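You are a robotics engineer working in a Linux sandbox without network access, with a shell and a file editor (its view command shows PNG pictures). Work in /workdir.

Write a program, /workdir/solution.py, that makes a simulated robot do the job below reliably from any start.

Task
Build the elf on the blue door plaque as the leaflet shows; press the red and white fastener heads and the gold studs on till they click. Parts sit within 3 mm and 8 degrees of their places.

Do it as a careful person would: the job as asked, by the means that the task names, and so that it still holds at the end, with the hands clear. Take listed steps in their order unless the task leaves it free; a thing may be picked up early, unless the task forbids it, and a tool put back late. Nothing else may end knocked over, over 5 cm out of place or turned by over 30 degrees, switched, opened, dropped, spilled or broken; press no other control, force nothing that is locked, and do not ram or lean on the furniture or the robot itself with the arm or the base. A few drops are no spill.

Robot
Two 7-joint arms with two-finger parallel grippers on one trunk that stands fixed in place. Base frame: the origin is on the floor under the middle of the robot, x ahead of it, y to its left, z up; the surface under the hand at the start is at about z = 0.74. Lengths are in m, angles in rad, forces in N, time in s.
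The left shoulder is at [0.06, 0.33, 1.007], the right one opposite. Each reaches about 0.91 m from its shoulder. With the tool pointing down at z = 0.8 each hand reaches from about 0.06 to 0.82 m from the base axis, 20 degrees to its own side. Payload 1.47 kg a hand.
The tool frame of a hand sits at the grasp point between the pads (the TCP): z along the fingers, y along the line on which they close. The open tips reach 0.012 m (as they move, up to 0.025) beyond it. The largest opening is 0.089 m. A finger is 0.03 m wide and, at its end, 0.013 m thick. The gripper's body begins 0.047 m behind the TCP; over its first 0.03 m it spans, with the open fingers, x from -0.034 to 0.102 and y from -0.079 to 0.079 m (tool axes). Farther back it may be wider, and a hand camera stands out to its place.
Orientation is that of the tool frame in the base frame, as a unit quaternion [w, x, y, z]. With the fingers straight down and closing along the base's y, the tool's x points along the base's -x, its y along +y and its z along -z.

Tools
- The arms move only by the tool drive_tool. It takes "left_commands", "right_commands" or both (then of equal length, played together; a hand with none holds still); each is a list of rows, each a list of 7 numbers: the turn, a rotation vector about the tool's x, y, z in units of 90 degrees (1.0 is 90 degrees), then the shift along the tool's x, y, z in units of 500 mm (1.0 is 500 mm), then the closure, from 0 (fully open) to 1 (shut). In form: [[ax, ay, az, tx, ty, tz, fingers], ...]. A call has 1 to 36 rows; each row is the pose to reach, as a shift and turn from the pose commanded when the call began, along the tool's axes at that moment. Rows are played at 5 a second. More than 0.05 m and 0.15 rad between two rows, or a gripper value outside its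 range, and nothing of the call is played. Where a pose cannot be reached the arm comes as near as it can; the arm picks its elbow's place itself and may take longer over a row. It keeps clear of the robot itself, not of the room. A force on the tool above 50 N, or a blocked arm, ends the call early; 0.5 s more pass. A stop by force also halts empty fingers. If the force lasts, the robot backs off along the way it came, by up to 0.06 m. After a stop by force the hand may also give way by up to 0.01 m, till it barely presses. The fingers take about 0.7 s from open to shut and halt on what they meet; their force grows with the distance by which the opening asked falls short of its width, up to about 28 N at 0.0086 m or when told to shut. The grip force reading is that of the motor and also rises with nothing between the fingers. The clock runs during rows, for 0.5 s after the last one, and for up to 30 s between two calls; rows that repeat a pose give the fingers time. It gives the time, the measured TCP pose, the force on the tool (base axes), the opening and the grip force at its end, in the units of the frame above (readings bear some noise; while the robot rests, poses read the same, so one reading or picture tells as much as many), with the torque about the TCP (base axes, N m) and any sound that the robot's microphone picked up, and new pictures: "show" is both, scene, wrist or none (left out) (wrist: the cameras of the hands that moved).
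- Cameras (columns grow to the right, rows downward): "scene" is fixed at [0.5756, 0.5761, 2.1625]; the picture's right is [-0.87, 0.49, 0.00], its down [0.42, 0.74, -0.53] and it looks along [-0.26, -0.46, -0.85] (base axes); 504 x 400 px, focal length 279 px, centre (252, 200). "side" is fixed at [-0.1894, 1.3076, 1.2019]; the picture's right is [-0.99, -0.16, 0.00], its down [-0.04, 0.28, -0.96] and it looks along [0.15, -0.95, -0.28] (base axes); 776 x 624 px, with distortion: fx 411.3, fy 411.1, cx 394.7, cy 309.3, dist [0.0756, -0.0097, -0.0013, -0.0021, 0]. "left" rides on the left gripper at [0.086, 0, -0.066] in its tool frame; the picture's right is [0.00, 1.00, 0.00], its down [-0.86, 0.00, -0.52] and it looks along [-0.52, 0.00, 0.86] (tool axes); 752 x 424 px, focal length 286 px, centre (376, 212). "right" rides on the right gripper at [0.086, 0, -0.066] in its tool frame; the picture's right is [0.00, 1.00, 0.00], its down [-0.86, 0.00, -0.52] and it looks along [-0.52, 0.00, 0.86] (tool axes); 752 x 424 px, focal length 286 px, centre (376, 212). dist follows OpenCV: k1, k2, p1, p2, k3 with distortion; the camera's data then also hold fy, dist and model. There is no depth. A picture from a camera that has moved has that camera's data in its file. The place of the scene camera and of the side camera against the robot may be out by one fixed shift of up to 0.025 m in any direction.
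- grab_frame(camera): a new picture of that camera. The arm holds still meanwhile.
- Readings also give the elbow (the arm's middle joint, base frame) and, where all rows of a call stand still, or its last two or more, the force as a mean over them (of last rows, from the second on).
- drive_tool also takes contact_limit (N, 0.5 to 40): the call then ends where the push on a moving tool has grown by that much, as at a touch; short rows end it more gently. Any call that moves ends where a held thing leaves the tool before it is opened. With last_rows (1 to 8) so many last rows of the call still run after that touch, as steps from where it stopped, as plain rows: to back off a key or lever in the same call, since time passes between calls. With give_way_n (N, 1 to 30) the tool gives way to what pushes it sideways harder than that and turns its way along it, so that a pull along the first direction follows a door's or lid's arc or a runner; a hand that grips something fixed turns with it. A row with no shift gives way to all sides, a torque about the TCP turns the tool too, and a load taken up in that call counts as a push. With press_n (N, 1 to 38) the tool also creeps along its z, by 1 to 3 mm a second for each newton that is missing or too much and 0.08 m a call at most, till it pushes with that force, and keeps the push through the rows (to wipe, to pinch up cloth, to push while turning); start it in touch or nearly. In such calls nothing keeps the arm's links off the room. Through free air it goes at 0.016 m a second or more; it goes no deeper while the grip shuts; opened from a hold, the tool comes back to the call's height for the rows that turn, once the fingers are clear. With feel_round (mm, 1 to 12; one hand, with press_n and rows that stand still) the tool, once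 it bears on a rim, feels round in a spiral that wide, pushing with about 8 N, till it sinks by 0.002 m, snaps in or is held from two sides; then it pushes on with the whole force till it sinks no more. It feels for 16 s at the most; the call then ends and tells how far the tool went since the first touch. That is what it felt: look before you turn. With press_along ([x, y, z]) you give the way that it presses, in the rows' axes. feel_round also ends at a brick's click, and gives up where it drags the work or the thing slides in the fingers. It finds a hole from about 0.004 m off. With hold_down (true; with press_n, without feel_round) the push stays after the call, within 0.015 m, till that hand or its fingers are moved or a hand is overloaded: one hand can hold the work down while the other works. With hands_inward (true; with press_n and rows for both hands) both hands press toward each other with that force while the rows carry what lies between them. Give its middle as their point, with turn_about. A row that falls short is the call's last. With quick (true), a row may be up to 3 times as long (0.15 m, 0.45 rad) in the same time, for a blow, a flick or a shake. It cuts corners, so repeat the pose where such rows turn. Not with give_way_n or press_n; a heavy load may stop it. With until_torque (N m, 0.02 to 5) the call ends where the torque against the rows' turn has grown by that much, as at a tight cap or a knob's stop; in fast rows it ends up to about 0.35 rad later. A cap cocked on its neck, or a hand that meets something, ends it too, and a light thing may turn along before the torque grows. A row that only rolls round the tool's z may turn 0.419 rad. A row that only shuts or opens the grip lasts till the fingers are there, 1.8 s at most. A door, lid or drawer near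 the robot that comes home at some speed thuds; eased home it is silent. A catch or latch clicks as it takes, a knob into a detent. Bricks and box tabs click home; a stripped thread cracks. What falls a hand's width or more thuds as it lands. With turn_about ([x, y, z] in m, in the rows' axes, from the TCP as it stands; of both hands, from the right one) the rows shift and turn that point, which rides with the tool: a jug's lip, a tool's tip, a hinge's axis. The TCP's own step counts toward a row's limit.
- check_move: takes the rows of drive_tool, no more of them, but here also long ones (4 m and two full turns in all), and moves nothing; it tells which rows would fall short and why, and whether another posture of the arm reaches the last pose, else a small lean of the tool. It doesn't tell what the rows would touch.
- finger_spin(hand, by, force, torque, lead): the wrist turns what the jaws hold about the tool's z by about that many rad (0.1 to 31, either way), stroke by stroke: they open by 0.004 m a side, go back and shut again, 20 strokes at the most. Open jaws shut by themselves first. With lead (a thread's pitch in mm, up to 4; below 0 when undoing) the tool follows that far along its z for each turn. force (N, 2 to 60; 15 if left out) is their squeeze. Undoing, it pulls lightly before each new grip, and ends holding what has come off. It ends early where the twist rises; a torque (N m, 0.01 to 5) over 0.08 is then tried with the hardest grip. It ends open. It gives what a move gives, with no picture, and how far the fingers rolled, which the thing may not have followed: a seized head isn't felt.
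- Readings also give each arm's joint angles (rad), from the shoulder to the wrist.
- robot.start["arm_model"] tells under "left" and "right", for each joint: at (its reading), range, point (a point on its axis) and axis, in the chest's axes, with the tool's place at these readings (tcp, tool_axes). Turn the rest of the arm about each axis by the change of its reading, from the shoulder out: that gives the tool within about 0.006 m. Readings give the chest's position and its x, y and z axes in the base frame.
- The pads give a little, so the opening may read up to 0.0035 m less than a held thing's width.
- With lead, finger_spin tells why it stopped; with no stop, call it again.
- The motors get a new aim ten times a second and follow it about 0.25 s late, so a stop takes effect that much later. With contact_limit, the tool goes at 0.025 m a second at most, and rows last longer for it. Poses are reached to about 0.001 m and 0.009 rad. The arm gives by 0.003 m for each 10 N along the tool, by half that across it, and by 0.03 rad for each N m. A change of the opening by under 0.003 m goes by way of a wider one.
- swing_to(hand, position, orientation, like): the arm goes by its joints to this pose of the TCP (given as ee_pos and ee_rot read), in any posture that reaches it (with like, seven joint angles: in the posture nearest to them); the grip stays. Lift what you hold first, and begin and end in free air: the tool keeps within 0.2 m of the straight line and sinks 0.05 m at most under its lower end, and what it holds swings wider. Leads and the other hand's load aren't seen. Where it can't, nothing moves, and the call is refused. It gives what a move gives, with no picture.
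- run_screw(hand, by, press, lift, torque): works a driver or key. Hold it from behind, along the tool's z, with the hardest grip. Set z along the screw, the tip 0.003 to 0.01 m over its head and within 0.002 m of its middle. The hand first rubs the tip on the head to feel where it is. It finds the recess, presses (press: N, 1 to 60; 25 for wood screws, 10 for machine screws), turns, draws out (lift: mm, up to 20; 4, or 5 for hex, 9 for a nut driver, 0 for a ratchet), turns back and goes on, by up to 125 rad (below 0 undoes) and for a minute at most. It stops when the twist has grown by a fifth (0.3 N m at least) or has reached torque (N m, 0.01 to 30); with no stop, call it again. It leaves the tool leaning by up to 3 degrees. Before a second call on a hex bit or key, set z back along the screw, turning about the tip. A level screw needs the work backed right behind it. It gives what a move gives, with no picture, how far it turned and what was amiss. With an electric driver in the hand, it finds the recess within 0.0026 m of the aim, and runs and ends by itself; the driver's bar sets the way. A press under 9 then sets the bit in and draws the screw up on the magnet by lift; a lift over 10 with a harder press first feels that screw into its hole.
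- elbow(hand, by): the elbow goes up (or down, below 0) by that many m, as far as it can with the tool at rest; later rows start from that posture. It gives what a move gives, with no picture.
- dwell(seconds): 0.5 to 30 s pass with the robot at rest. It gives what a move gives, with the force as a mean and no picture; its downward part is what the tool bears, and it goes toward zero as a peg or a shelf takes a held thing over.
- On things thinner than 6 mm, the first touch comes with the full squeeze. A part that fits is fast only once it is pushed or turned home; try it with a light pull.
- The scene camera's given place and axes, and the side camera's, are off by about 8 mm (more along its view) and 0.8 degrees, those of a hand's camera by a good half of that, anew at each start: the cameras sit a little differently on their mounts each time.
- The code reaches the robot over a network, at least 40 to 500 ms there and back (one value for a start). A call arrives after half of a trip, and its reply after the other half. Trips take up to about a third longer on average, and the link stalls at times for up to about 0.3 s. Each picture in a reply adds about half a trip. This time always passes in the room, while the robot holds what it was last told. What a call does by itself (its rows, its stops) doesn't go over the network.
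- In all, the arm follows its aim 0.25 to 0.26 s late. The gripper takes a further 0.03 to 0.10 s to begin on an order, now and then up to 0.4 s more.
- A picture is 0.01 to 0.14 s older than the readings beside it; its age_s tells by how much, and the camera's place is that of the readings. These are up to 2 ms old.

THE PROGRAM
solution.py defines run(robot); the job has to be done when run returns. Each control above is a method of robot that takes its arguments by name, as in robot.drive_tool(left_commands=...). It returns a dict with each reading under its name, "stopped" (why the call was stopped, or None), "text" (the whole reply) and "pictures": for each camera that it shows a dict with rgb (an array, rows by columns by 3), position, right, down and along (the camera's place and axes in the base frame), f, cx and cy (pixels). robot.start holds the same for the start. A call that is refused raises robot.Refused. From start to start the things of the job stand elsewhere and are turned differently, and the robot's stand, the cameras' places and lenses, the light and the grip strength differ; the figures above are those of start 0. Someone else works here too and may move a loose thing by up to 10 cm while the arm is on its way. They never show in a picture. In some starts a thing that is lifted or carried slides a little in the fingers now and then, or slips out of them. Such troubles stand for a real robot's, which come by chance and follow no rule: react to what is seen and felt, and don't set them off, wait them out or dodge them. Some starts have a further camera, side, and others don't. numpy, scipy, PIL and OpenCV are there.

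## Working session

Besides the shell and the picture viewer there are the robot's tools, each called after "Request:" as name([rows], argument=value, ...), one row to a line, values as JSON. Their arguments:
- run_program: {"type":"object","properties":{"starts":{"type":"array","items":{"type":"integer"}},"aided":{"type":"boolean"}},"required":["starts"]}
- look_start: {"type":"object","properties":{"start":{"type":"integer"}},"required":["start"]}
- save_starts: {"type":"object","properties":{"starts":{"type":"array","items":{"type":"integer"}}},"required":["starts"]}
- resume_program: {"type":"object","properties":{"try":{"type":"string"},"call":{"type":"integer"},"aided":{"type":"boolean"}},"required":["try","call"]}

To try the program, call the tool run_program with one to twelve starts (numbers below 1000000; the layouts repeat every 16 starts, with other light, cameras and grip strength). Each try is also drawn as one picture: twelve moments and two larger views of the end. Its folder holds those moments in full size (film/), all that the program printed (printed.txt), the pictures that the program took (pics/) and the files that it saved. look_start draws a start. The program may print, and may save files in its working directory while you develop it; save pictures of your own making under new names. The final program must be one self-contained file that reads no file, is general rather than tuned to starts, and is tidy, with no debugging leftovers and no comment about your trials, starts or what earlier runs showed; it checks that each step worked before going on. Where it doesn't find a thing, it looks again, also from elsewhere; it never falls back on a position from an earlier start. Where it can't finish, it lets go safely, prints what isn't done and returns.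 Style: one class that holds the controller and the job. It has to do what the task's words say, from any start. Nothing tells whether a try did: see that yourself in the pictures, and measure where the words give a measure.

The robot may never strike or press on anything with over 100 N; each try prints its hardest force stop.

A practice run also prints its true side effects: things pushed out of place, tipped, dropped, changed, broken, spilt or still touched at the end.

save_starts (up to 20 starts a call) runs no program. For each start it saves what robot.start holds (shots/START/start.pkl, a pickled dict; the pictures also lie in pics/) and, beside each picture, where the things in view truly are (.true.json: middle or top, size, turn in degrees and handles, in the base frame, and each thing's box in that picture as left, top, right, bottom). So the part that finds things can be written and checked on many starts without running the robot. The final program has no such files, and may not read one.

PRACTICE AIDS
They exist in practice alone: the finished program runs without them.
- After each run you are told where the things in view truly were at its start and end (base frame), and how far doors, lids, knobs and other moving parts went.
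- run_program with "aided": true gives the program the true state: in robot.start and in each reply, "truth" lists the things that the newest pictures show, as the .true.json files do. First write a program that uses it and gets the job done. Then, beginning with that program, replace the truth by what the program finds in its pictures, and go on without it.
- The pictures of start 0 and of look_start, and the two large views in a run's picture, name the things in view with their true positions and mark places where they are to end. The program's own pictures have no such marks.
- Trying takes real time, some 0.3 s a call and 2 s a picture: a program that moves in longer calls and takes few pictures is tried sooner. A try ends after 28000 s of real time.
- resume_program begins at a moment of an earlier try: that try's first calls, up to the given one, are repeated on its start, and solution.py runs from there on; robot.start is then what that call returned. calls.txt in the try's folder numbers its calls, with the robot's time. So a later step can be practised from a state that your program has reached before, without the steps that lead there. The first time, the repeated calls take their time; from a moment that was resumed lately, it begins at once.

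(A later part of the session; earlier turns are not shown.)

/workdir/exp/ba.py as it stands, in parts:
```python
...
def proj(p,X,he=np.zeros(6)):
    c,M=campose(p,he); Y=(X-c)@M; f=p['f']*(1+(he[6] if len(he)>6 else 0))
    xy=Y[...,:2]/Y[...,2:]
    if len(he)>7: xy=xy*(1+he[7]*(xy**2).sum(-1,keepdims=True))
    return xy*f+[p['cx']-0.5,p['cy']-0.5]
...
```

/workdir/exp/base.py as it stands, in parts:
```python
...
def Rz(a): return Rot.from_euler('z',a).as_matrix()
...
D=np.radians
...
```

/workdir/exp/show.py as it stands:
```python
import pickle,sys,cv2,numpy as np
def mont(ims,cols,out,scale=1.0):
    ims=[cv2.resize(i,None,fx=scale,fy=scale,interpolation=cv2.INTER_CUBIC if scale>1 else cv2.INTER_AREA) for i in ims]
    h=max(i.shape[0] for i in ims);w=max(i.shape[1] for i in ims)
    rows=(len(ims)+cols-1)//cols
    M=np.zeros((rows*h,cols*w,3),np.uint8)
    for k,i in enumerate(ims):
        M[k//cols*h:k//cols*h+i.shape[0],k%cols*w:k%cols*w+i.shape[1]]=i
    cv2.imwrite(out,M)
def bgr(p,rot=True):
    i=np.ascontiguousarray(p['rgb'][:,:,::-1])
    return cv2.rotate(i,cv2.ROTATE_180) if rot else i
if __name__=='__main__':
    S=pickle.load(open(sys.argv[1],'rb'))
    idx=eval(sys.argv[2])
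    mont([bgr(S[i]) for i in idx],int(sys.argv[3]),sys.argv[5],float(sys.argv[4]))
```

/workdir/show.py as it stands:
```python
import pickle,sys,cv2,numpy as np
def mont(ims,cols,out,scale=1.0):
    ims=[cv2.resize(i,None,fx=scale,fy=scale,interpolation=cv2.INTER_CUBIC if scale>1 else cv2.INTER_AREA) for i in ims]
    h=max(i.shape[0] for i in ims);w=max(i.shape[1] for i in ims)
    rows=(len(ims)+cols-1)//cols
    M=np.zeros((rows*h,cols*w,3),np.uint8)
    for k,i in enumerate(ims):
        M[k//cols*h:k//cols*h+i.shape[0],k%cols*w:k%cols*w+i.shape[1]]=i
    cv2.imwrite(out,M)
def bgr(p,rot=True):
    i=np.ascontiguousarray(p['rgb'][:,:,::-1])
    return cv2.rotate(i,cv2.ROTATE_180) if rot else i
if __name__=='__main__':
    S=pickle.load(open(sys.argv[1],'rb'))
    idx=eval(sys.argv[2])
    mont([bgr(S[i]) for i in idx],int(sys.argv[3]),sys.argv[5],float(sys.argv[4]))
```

View /workdir/v/a.png

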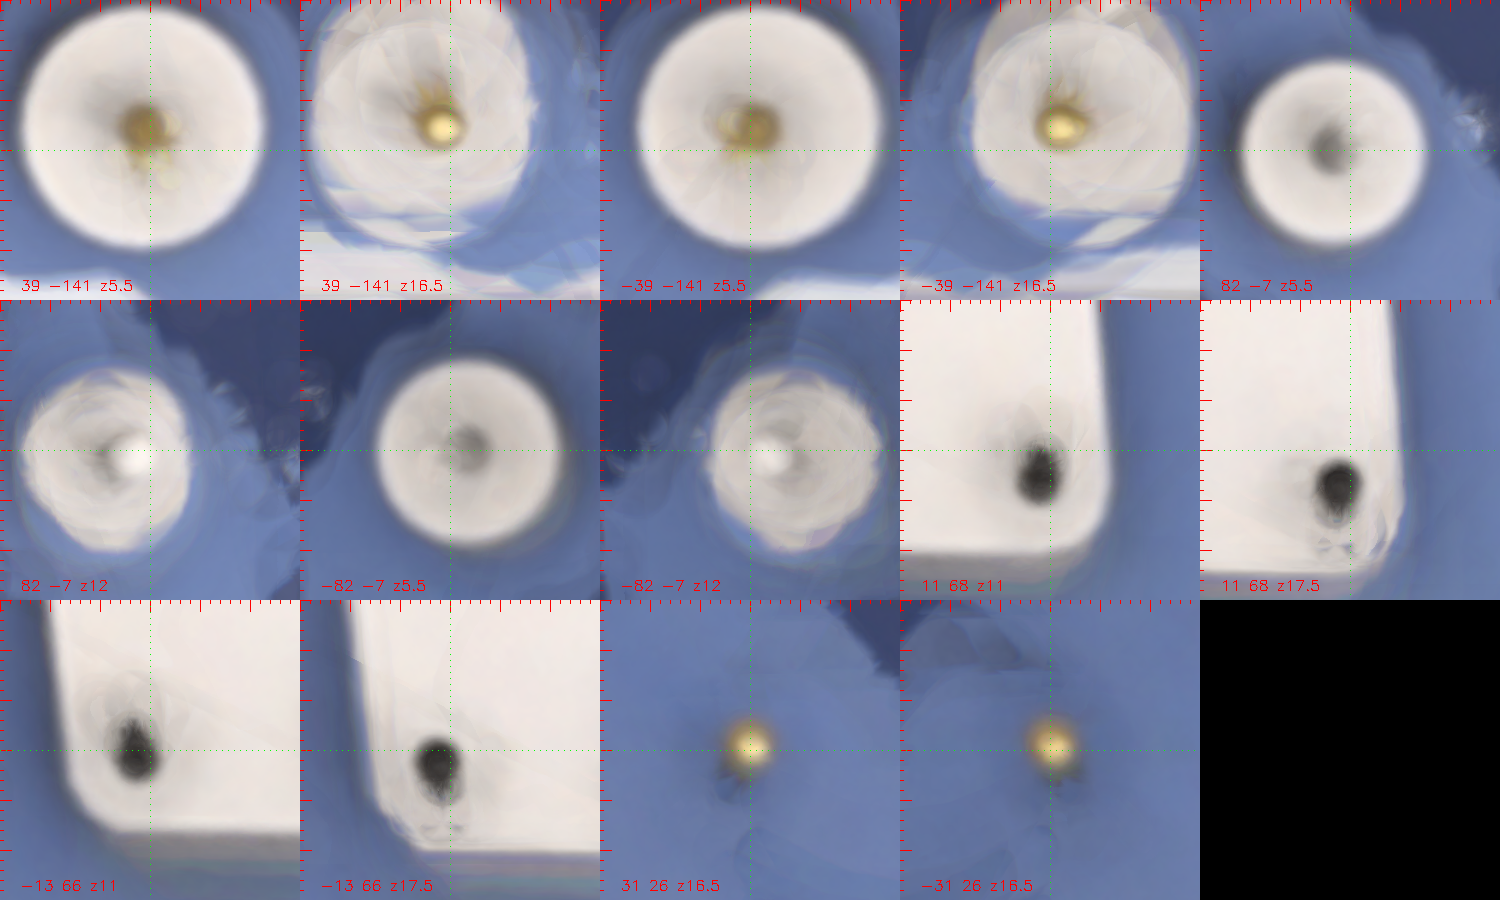

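```bash
cd /workdir
cat > exp/pt1.py <<'E'
import sys,pickle,warnings; sys.path.insert(0,'exp'); warnings.simplefilter('ignore')
from ba import *
from show import mont
V,P=pickle.load(open('exp/ba4.pkl','rb')); B0=pickle.load(open('exp/ba.pkl','rb'))
HE={};PZ={}
for key in sorted({(v['s'],v['p']['hand']) for v in V}):
    W=[v for v in V if (v['s'],v['p']['hand'])==key]
    def res(x):
        r=[]
        for v in W:
            Rp=Rot.from_rotvec(x[9:12]).as_matrix()@Rz(-np.pi/2); X=np.c_[P[v['j']],np.zeros(len(v['j']))]@Rp.T+x[6:9]
            r.append((proj(v['p'],X,x[:6])-v['uv']).ravel())
        return np.concatenate(r)
    o=least_squares(res,np.r_[np.zeros(6),B0['pp'][key[0]][:3],np.zeros(3)],x_scale=1e-3); HE[key]=o.x[:6]; PZ[key]=o.x[6:12]; print(key,o.x*1e3)
pickle.dump((HE,PZ),open('exp/he.pkl','wb'))
def owarp(p,he,c,yaw,z,half,res):
    a,b=np.meshgrid(np.arange(-half,half,res),np.arange(half,-half,-res)); X=np.stack([a,b,0*a],-1)@Rz(yaw).T+[c[0],c[1],z]
    uv=proj(p,X,he).astype(np.float32); return cv2.remap(p['rgb'],uv[...,0],uv[...,1],cv2.INTER_CUBIC).astype(np.float32)
items={'handR':(1,9,(0.61,-0.401),-98,.746),'sleeveA':(1,12,(0.474,-0.239),-131,.751),'handL':(1,26,(0.561,0.454),-143,.76),'bootL':(1,29,(0.612,0.277),-66,.751),'sleeveB':(1,32,(0.456,0.359),55,.751),'thighA':(1,35,(0.476,0.562),112,.745),
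'bootR':(2,9,(0.793,-0.226),120,.751),'tunic':(2,12,(0.647,-0.186),6,.76),'handL2':(2,25,(0.59,0.388),-146,.76),'thighB':(2,29,(0.56,0.494),162,.745),'head':(2,32,(0.709,0.395),-78,.76)}
out={};ims=[]
for name,(s,i,c,yaw,z0) in items.items():
    S=pickle.load(open(f'runs/004_start{s}/shots.pkl','rb'))[i:i+3]; he=HE[(s,S[0]['hand'])]; half=0.075 if name in('tunic','head') else 0.05
    best=[]
    for z in z0+np.arange(-4,4,.2)/1e3:
        w=[cv2.GaussianBlur(owarp(p,he,c,D(yaw),z,half,0.0005),(0,0),1) for p in S]; f=[(x[...,0]-x[...,1])/(x.sum(-1)+30) for x in w]
        best.append((np.mean(np.minimum(np.std(f,0),0.05)),z))
    z=min(best)[1]; w=[owarp(p,he,c,D(yaw),z,half,0.0002) for p in S]
    print(name,round(z,4),round(z-PZ[(s,S[0]['hand'])][2]+0.754,4))
    out[name]=dict(w=w,half=half,z=z,c=c,yaw=yaw)
pickle.dump(out,open('exp/parts0.pkl','wb'))
u=lambda x:np.clip(x[...,::-1],0,255).astype(np.uint8)
mont([u(np.median(out[n]['w'],0)) for n in out if out[n]['half']<.06],3,'v/a.png'); mont([u(x) for n in ('tunic','head') for x in (out[n]['w'][0],out[n]['w'][1])],2,'v/b.png')
E
python3 exp/pt1.py
```

```text
(0, 'right') [ 10.325   0.861   2.684  -1.794   2.455   2.684 550.856  35.654 754.213  -0.398   1.146   1.805]
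(1, 'left') [ -0.197   3.277   6.096  -3.532  -4.617   3.965 601.228  75.547 753.091  -0.252  -0.394  -0.424]
(1, 'right') [  2.247  -4.181   2.804   6.482  -0.834   7.614 603.226  74.579 754.723  -0.185  -0.174  -0.939]
(2, 'left') [ -0.095   1.152   6.861  -1.447  -4.357  -6.274 655.501  19.016 753.299   0.971   0.349 -15.662]
(2, 'right') [  2.024  -1.112 -14.713   2.283   2.605   3.467 654.567  20.432 755.403  -2.657   0.258 -16.443]
handR 0.7456 0.7449
sleeveA 0.7518 0.7511
handL 0.7584 0.7593
bootL 0.75 0.7509
sleeveB 0.75 0.7509
thighA 0.7446 0.7455
bootR 0.7526 0.7512
tunic 0.7616 0.7602
handL2 0.7588 0.7595
thighB 0.7444 0.7451
head 0.7586 0.7593
```

View /workdir/v/a.png

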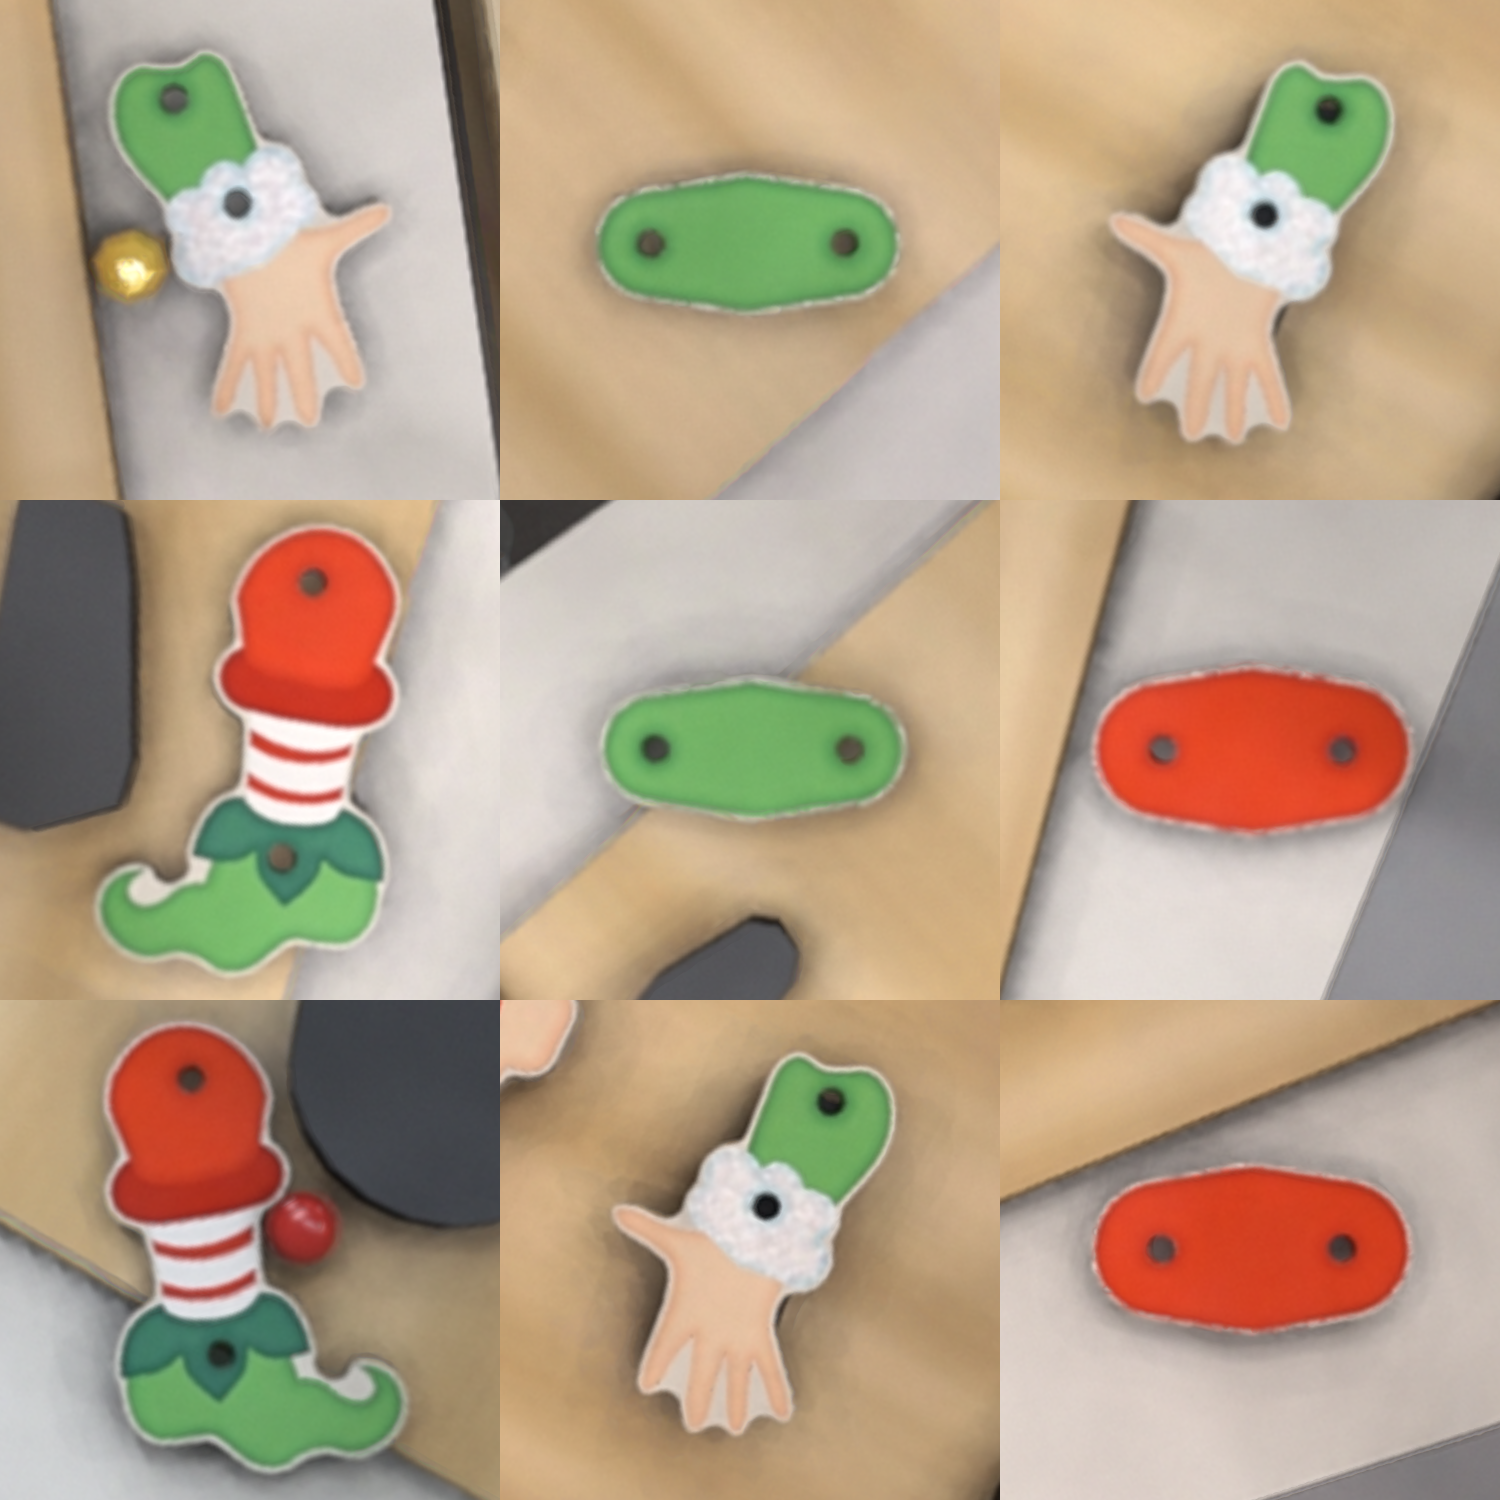

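View /workdir/v/b.png

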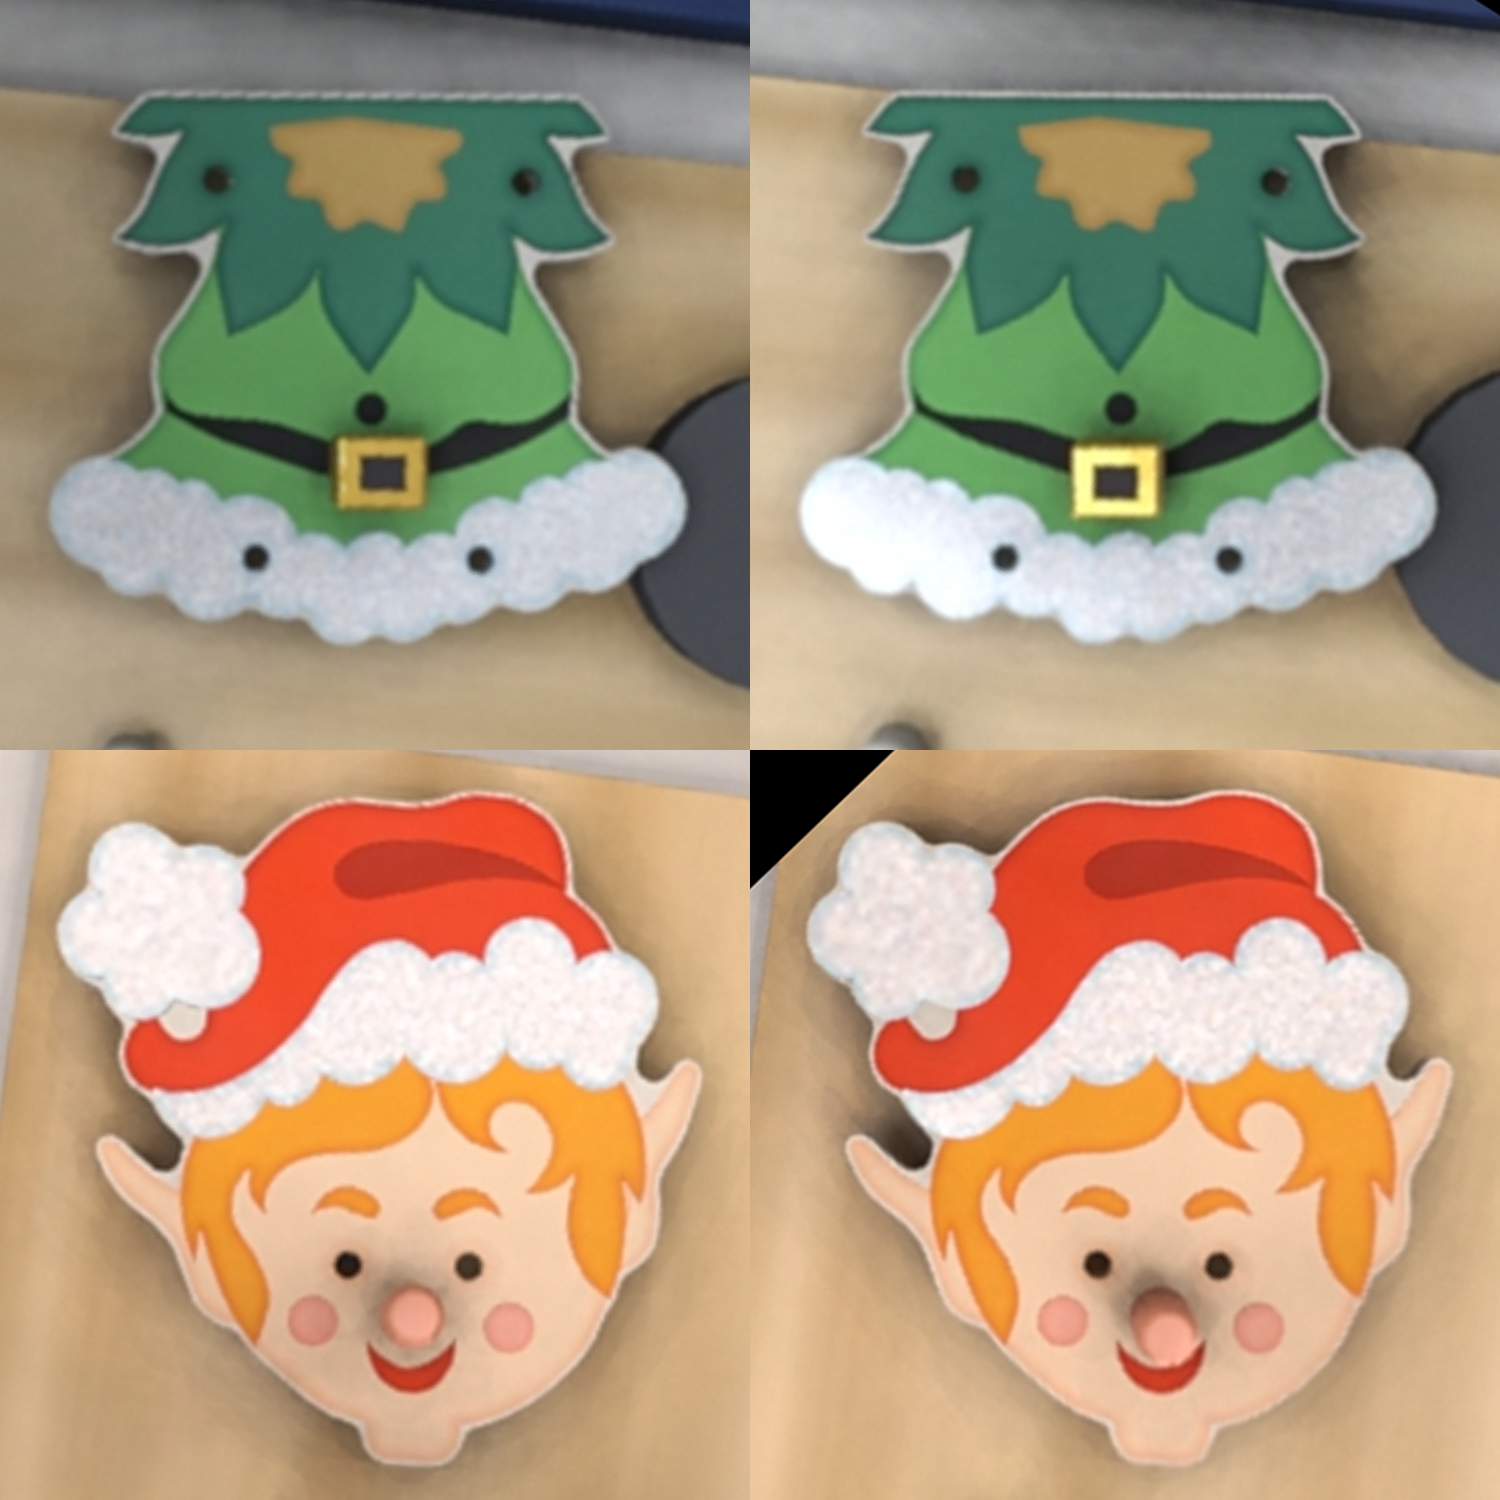

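```bash
cd /workdir; cat > exp/pt2.py <<'E'
import sys,pickle,warnings; sys.path.insert(0,'exp'); warnings.simplefilter('ignore')
from ba import *
from show import mont
O=pickle.load(open('exp/parts0.pkl','rb'))
H={'handR':[(174,99),(237,204)],'handL':[(328,110),(264,215)],'handL2':[(330,101),(266,207)],'bootL':[(313,82),(282,357)],'bootR':[(190,79),(220,353)],
'sleeveA':[(151,243),(344,243)],'sleeveB':[(155,248),(349,249)],'thighA':[(163,249),(342,250)],'thighB':[(161,249),(341,248)],
'tunic':[(216,180),(526,182),(255,558),(480,560)],'head':[(348,514),(469,516)]}
def hole(im,c):
    # circle fit to the rim
    c=np.array(c,float); g=cv2.GaussianBlur(im,(0,0),1)
    for _ in range(4):
        a=np.linspace(0,2*np.pi,48,endpoint=False); r=np.arange(7,22,.25); d=np.stack([np.cos(a),np.sin(a)],1)
        pts=(c+d[:,None]*r[None,:,None]).astype(np.float32); s=cv2.remap(g,pts[...,0],pts[...,1],cv2.INTER_CUBIC)
        dirn=s[:,-8:].mean((0,1))-s[:,:4].mean((0,1)); s=np.gradient(s@dirn,axis=1); rr=r[np.argmax(s,1)]
        A=np.c_[d,np.ones(48)]; x=np.linalg.lstsq(A,rr,rcond=None)[0]; k=abs(A@x-rr)<1.2; x=np.linalg.lstsq(A[k],rr[k],rcond=None)[0]; c+=x[:2]
    return c,x[2]
PEG={'hand':[(67.65,13.3),(80.3,-7.1)],'boot':[(32.6,-83.8),(38.2,-138.8)],'sleeve':[(-19.45,0),(19.45,0)],'thigh':[(-18.05,0),(18.05,0)],
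'tunic':[(-31,26.4),(31,26.4),(-22.5,-49.15),(22.5,-49.15)],'head':[(-14.25,64.6),(9.85,64.6)]}
BOX={'hand':(50,120,-58,28),'boot':(10,82,-166,-66),'sleeve':(-36,36,-20,20),'thigh':(-38,38,-22,22),'tunic':(-70,70,-72,50),'head':(-78,62,20,165)}
res={}
for n,hs in H.items():
    kind=[k for k in PEG if n.startswith(k)][0]; im=np.median(O[n]['w'],0).astype(np.float32)
    f=[hole(im,h) for h in hs]; c=np.array([x[0] for x in f]); T=np.array(PEG[kind],float)
    print(n,'dia',[round(x[1]*.4,2) for x in f],'dist',round(np.linalg.norm(c[0]-c[1])*.2,2),round(np.linalg.norm(T[0]-T[1]),2))
    q=c*[.2,-.2]; mir=n in('handL','handL2','bootL')
    if mir: q=q*[-1,1]
    zq=(q-q.mean(0))@[1,1j]; zt=(T-T.mean(0))@[1,1j]; ang=np.angle((zq*zt.conj()).sum())
    if kind=='tunic': print((zq*np.exp(-1j*ang)+T.mean(0)@[1,1j]).round(2))
    x0,x1,y0,y1=BOX[kind]; X,Y=np.meshgrid(np.arange(x0,x1,.1),np.arange(y1,y0,-.1)); Z=((X+1j*Y)-T.mean(0)@[1,1j])*np.exp(1j*ang)+q.mean(0)@[1,1j]
    u=(Z.real*(-1 if mir else 1)/.2).astype(np.float32); v=(-Z.imag/.2).astype(np.float32)
    w=cv2.remap(im,u,v,cv2.INTER_CUBIC,borderMode=cv2.BORDER_REPLICATE); res.setdefault(kind,[]).append(w)
for k in('sleeve','thigh'): 
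    L=res[k]; fl=lambda w,a:np.roll(np.flip(w,a),1,a); res[k]=L+[fl(w,0) for w in L]+[fl(w,1) for w in L]+[fl(fl(w,0),1) for w in L]
avg={k:np.mean(v,0) for k,v in res.items()}; pickle.dump((avg,BOX,PEG),open('exp/parts1.pkl','wb'))
u=lambda x:np.clip(x[...,::-1],0,255).astype(np.uint8)
mont([u(avg[k]) for k in('hand','boot','sleeve','thigh')],4,'v/a.png',.5)
E
python3 exp/pt2.py
```

```text
handR dia [np.float64(6.25), np.float64(5.86)] dist 24.57 24.0
handL dia [np.float64(5.51), np.float64(5.16)] dist 24.84 24.0
handL2 dia [np.float64(5.61), np.float64(5.48)] dist 24.65 24.0
bootL dia [np.float64(5.53), np.float64(5.94)] dist 55.6 55.28
bootR dia [np.float64(5.36), np.float64(5.47)] dist 55.42 55.28
sleeveA dia [np.float64(5.82), np.float64(5.66)] dist 38.89 38.9
sleeveB dia [np.float64(5.71), np.float64(5.8)] dist 39.01 38.9
thighA dia [np.float64(5.48), np.float64(5.14)] dist 35.96 36.1
thighB dia [np.float64(5.6), np.float64(5.36)] dist 36.3 36.1
tunic dia [np.float64(5.37), np.float64(4.85), np.float64(5.02), np.float64(5.21)] dist 61.5 62.0
[-30.82+26.59j  30.68+26.26j -22.36-49.17j  22.5 -49.19j]
head dia [np.float64(5.33), np.float64(5.38)] dist 24.16 24.1
```

View /workdir/v/a.png

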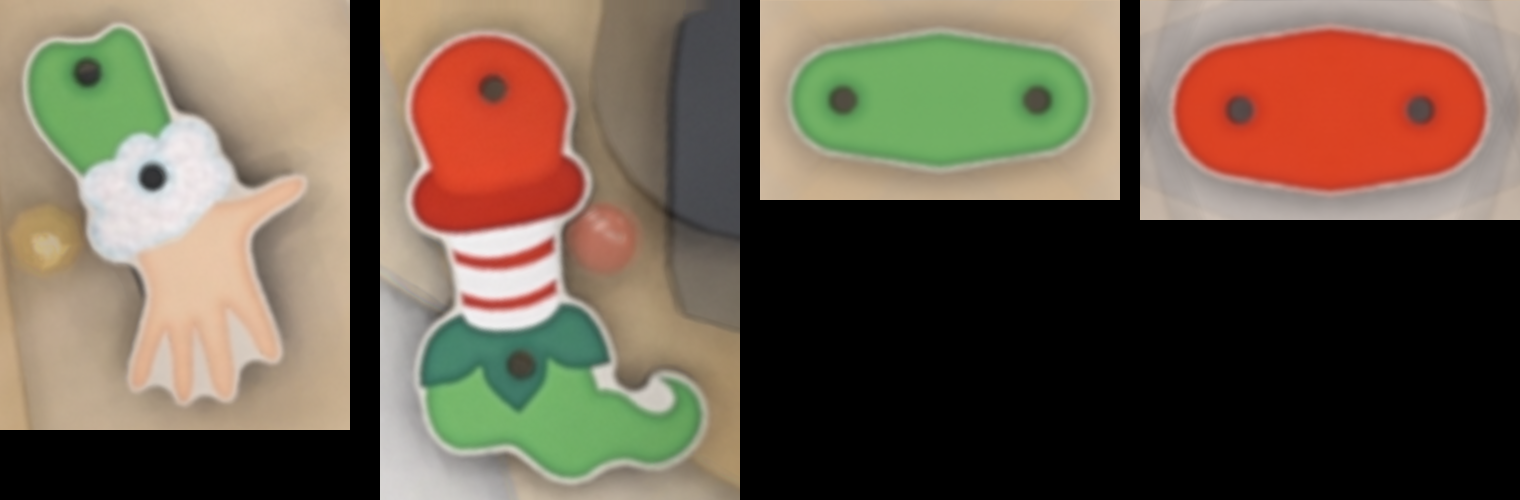

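```bash
cd /workdir; cat > exp/pt3.py <<'E'
import sys,pickle,warnings; sys.path.insert(0,'exp'); warnings.simplefilter('ignore')
from ba import *
from show import mont
from scipy import ndimage as ndi
avg,BOX,PEG=pickle.load(open('exp/parts1.pkl','rb'))
def disk(r): r=int(round(r*10)); return cv2.getStructuringElement(cv2.MORPH_ELLIPSE,(2*r+1,2*r+1))
U=lambda m:m.astype(np.uint8)
op=lambda m,r:cv2.morphologyEx(U(m),cv2.MORPH_OPEN,disk(r))>0
cl=lambda m,r:cv2.morphologyEx(np.pad(U(m),60),cv2.MORPH_CLOSE,disk(r))[60:-60,60:-60]>0
dil=lambda m,r:cv2.dilate(U(m),disk(r))>0
ero=lambda m,r:cv2.erode(U(m),disk(r))>0
def keep(m,amin):
    lab,n=ndi.label(m); a=np.bincount(lab.ravel()); a[0]=0; return a[lab]>=amin*100
out={};vis=[]
for k,im in avg.items():
    x0,x1,y0,y1=BOX[k]; X,Y=np.meshgrid(np.arange(x0,x1,.1),np.arange(y1,y0,-.1))
    g=cv2.GaussianBlur(im,(0,0),2); R,G,B=g.transpose(2,0,1)
    circ=lambda c,r:(X-c[0])**2+(Y-c[1])**2<r*r
    holes=np.any([circ(c,3.9) for c in PEG[k]],0)
    def seed(m,*pts):
        lab,n=ndi.label(m); return np.isin(lab,[lab[int((y1-y)*10),int((x-x0)*10)] for x,y in pts])&m
    fill=ndi.binary_fill_holes
    if k=='sleeve': L=[('green',fill(G-R>29))]; core=L[0][1]
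    if k=='thigh': L=[('red',fill(R-G>80))]; core=L[0][1]
    if k=='hand':
        gr=fill(G-R>29); skin=seed(op((R-B>42)&(R-G>22)&(R>195),.5),(88,-25)); fur=fill(seed(op((R-B<22)&(B>185),1.5),(86,-4))|circ(PEG[k][1],5))
        L=[('green',gr),('skin',skin)]; core=gr|skin|ero(fur,.5)
    if k=='boot':
        red=fill(keep(R-G>76,20)&~circ((55,-113.5),7.2)); gr=fill(seed((G-R>29)|circ(PEG[k][1],4),(45,-152))); dg=fill(op(gr&(G-B<50)&(R<95),.4)|circ(PEG[k][1],4))&gr; dg=keep(dg,30)
        dg=dg|(dil(dg,.8)&gr&~op(gr&~dg,.6))
        wh=seed(op((B>190)|red,1),(36,-119))&(Y<-110)
        L=[('green',gr),('pine',dg),('red',red)]; core=red|gr|ero(wh,.6)
    if k=='tunic':
        buckle=(abs(X-0.2)<10.5)&(abs(Y+32)<8.5)
        blk=keep((G<100)&(G-R<25)&~holes&(abs(X)<41.5)&(Y<-15)&(Y>-38)&~buckle,10)
        blk=op(blk,.4); blk|=(abs(X)<11)&(Y<-26.2)&(Y>-33)
        gr=fill(seed(cl((G-R>28)|blk|buckle,.5),(0,0))); dg=fill(keep(op(gr&(G-B<46)&(Y>-14),.8)|np.any([circ(c,5) for c in PEG[k][:2]],0),100)|(gr&(Y>15)))&gr
        dg=dg|(dil(dg,.8)&gr&~op(gr&~dg,.6)); tan=seed(R-G>-15,(0,30))
        fur=fill(seed(op((B>170)&(R-B<8),1.5),(0,-55))|np.any([circ(c,5) for c in PEG[k][2:]],0))
        L=[('green',gr),('pine',dg),('tan',tan),('black',blk)]; core=gr|ero(fur,.5)
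    if k=='head':
        red=fill(seed((R-G>88)&(G-B<60)&(Y>98),(-20,140))); 
        sk=fill(seed(op((R-B>45)&(R>215)&(Y<112)&((R-G>30))&~dil(red,1),.8),(0,85)))
        org=keep(op((G-B>70)&sk,.3),15); mouth=fill(keep(op((R-G>100)&(Y<50)&(abs(X+1.5)<10),.4),20))
        fur=fill(keep(op((B>200)&(R-B<25),2)&(Y>85)&~((X<-62)&(Y<118))&(X>-73)&(Y<156),300))
        L=[('skin',sk),('orange',org),('red',red|mouth)]; core=red|sk|ero(fur,.5)
    outl=fill(cl(dil(core,.8),2.2)); outl=cv2.GaussianBlur(outl.astype(np.float32),(0,0),3)>.5
    polys=[]; v=np.clip(im[...,::-1],0,255).astype(np.uint8).copy()
    for name,m in [('card',outl)]+L:
        m=cv2.GaussianBlur(m.astype(np.float32),(0,0),2.5)>.5
        for c in cv2.findContours(U(m),cv2.RETR_EXTERNAL,cv2.CHAIN_APPROX_NONE)[0]:
            if cv2.contourArea(c)<800: continue
            a=cv2.approxPolyDP(c,3.5 if name=='card' else 2.2,True); cv2.polylines(v,[a],True,(255,0,255) if name=='card' else (255,0,0),2)
            polys.append((name,np.c_[x0+a[:,0,0]*.1,y1-a[:,0,1]*.1])); print(k,name,len(a),np.median(im[ero(m,1)],0).round() if name!='card' else '',end='; ')
    print(); out[k]=polys; vis.append(v)
pickle.dump(out,open('exp/polys.pkl','wb'))
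top=np.hstack([cv2.copyMakeBorder(v,0,1000-v.shape[0],0,0,0) for v in (vis[0],vis[1],np.vstack([cv2.copyMakeBorder(vis[2],0,0,0,40,0),vis[3]]))]); bot=np.hstack([cv2.copyMakeBorder(v,0,1450-v.shape[0],0,0,0) for v in vis[4:]])
cv2.imwrite('v/a.png',cv2.resize(np.vstack([cv2.copyMakeBorder(top,0,0,0,bot.shape[1]-top.shape[1],0),bot]),None,fx=.5,fy=.5,interpolation=cv2.INTER_AREA))
E
python3 exp/pt3.py
```

```text
hand card 61 ; hand green 28 [113. 173.  99.]; hand skin 60 [229. 191. 161.]; 
boot card 84 ; boot green 57 [106. 166. 104.]; boot pine 39 [ 67. 122. 103.]; boot red 12 [211.  68.  42.]; boot red 15 [211.  68.  42.]; boot red 33 [211.  68.  42.]; 
sleeve card 20 ; sleeve green 24 [113. 175. 100.]; 
thigh card 25 ; thigh red 26 [219.  67.  36.]; 
tunic card 97 ; tunic green 109 [ 82. 117.  90.]; tunic pine 80 [ 58. 110.  89.]; tunic tan 37 [165. 138.  85.]; tunic black 26 [40. 40. 42.]; tunic black 12 [40. 40. 42.]; 
head card 102 ; head skin 213 [239. 185. 153.]; head orange 11 [244. 157.  50.]; head orange 12 [244. 157.  50.]; head orange 58 [244. 157.  50.]; head orange 58 [244. 157.  50.]; head red 17 [228.  71.  41.]; head red 70 [228.  71.  41.]; 
```

View /workdir/v/a.png

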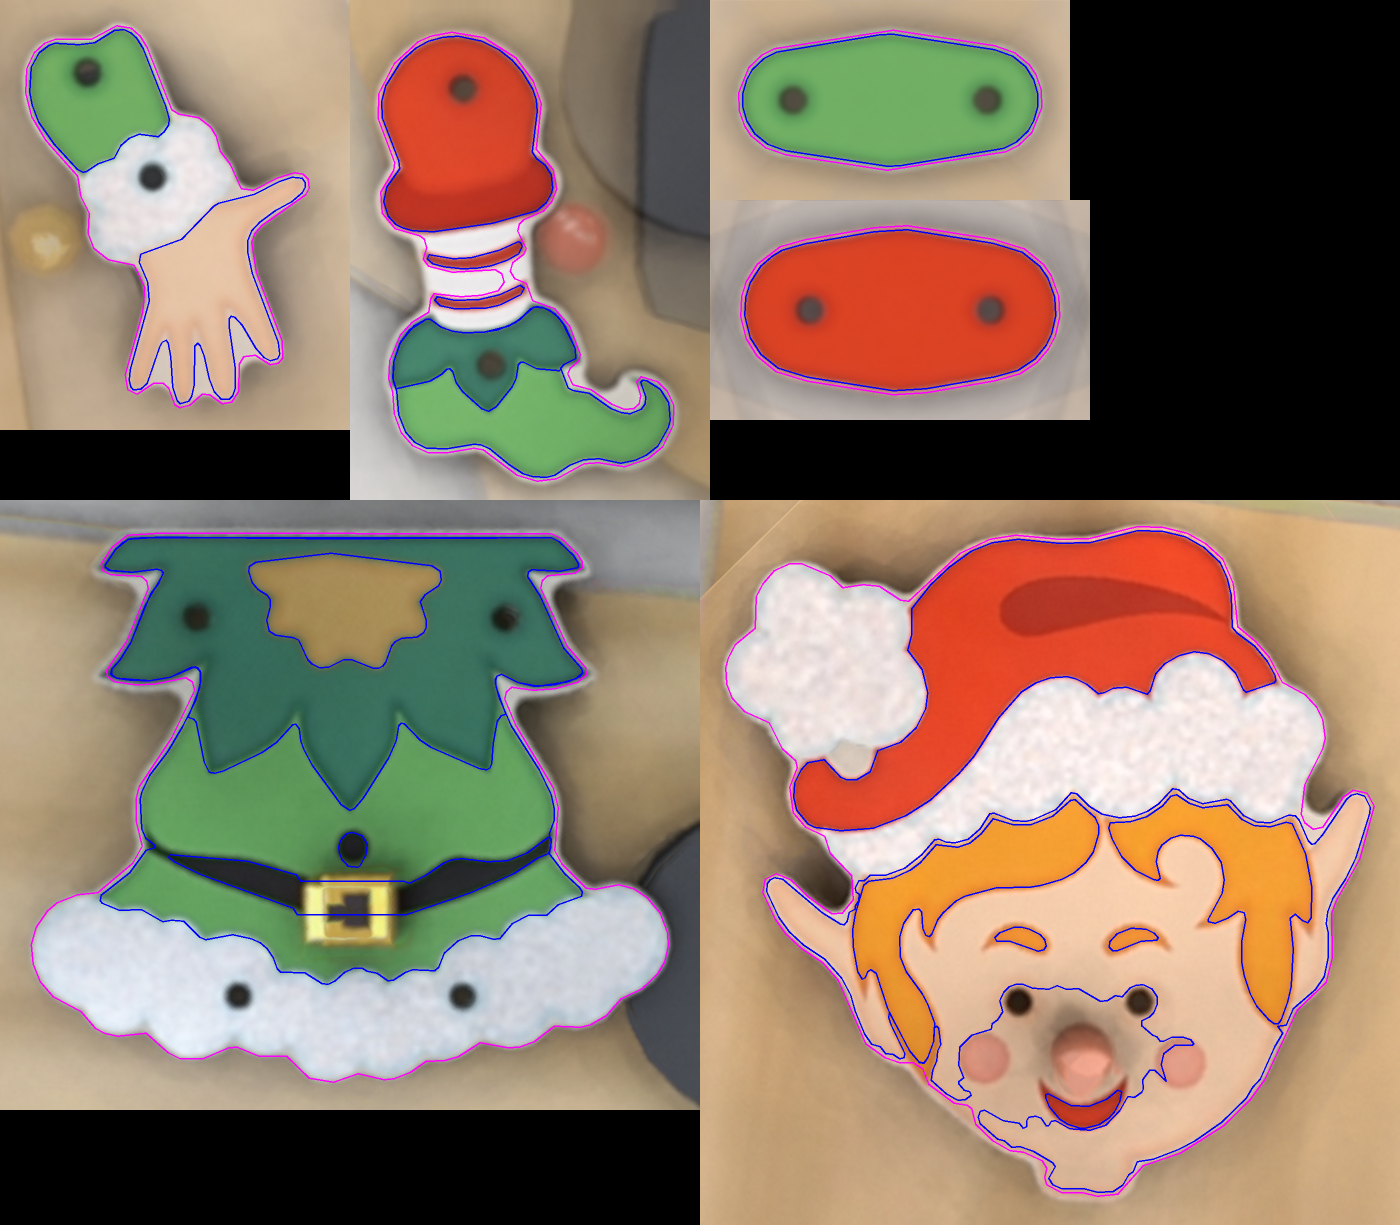

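```bash
cd /workdir; python3 - <<'E'
s=open('exp/pt3.py').read()
s=s.replace("wh=seed(op((B>190)|red,1),(36,-119))&(Y<-110)","wh=cv2.fillPoly(np.zeros(X.shape,np.uint8),[np.int32([(150,460),(350,430),(360,630),(165,650)])],1)>0")
s=s.replace("L=[('green',gr),('pine',dg),('red',red)]; core=red|gr|ero(wh,.6)","lg=keep(op(gr&~dg,.5),50); lg|=dil(lg,3)&ero(dg,.0 +.1)&~dil(~gr,.8); L=[('green',cl(lg,1)&gr),('pine',dg),('red',red)]; core=dil(red|gr,.25)|ero(wh,.6)")
s=s.replace("L=[('green',gr),('pine',dg),('tan',tan),('black',blk)]; core=gr|ero(fur,.5)","lg=fill(gr&((Y<-5)|(Y<9)&(abs(X)<29)|(gr&~dg)&(Y<9)));blk&=~circ((.5,-19.5),4.5); L=[('green',lg),('pine',dg),('tan',tan),('black',blk)]; core=gr|ero(fur,.5)")
s=s.replace("sk=fill(seed(op((R-B>45)&(R>215)&(Y<112)&((R-G>30))&~dil(red,1),.8),(0,85)))","sk=fill(seed(op((R-B>45)&(R>208)&(Y<112)&((R-G>36))&~dil(red,1)|circ((-2,60),30)|circ((-18,58),17),.8),(0,85)))")
s=s.replace("org=keep(op((G-B>70)&sk,.3),15);","org=keep(op((B<104)&(G>115)&(R>222)&dil(sk,.5)&(Y>50),.3),15); full=sk; sk=keep(op(sk&~org,.9),8); sk=fill(sk|(dil(sk,6)&ero(org,1.2))|cl(sk|ero(org,1.2),1.5)&full);")
s=s.replace("core=red|sk|ero(fur,.5)","core=red|full|ero(fur,.5)")
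s=s.replace("a=cv2.approxPolyDP(c,3.5 if name=='card' else 2.2,True)","a=cv2.approxPolyDP(c,(7 if k in('head','tunic') else 3.5) if name=='card' else 8 if (k,name)==('head','skin') else 3 if k in('head','tunic') else 2.2,True)")
open('exp/pt3.py','w').write(s)
s=open('exp/pt2.py').read()
s=s.replace("*np.exp(1j*ang)+q.mean(0)@[1,1j]","*np.exp(1j*ang)*(0.9965 if kind=='tunic' else 1)+q.mean(0)@[1,1j]").replace("(80.3,-7.1)","(80.45,-7.45)")
open('exp/pt2.py','w').write(s)
E
python3 exp/pt2.py >/dev/null; python3 exp/pt3.py
```

```text
hand card 63 ; hand green 27 [113. 173.  99.]; hand skin 60 [229. 191. 161.]; 
boot card 72 ; boot green 60 [112. 175. 103.]; boot pine 39 [ 67. 122. 103.]; boot red 12 [211.  68.  42.]; boot red 15 [211.  68.  42.]; boot red 33 [211.  68.  42.]; 
sleeve card 20 ; sleeve green 24 [113. 175. 100.]; 
thigh card 25 ; thigh red 26 [219.  67.  36.]; 
tunic card 59 ; tunic green 59 [ 93. 150.  91.]; tunic pine 66 [ 58. 110.  89.]; tunic tan 29 [165. 138.  85.]; tunic black 22 [40. 40. 42.]; 
head card 66 ; head skin 48 [234. 176. 145.]; head orange 10 [244. 157.  50.]; head orange 10 [244. 157.  50.]; head orange 57 [244. 157.  50.]; head orange 58 [244. 157.  50.]; head red 14 [228.  71.  41.]; head red 65 [228.  71.  41.]; 
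```

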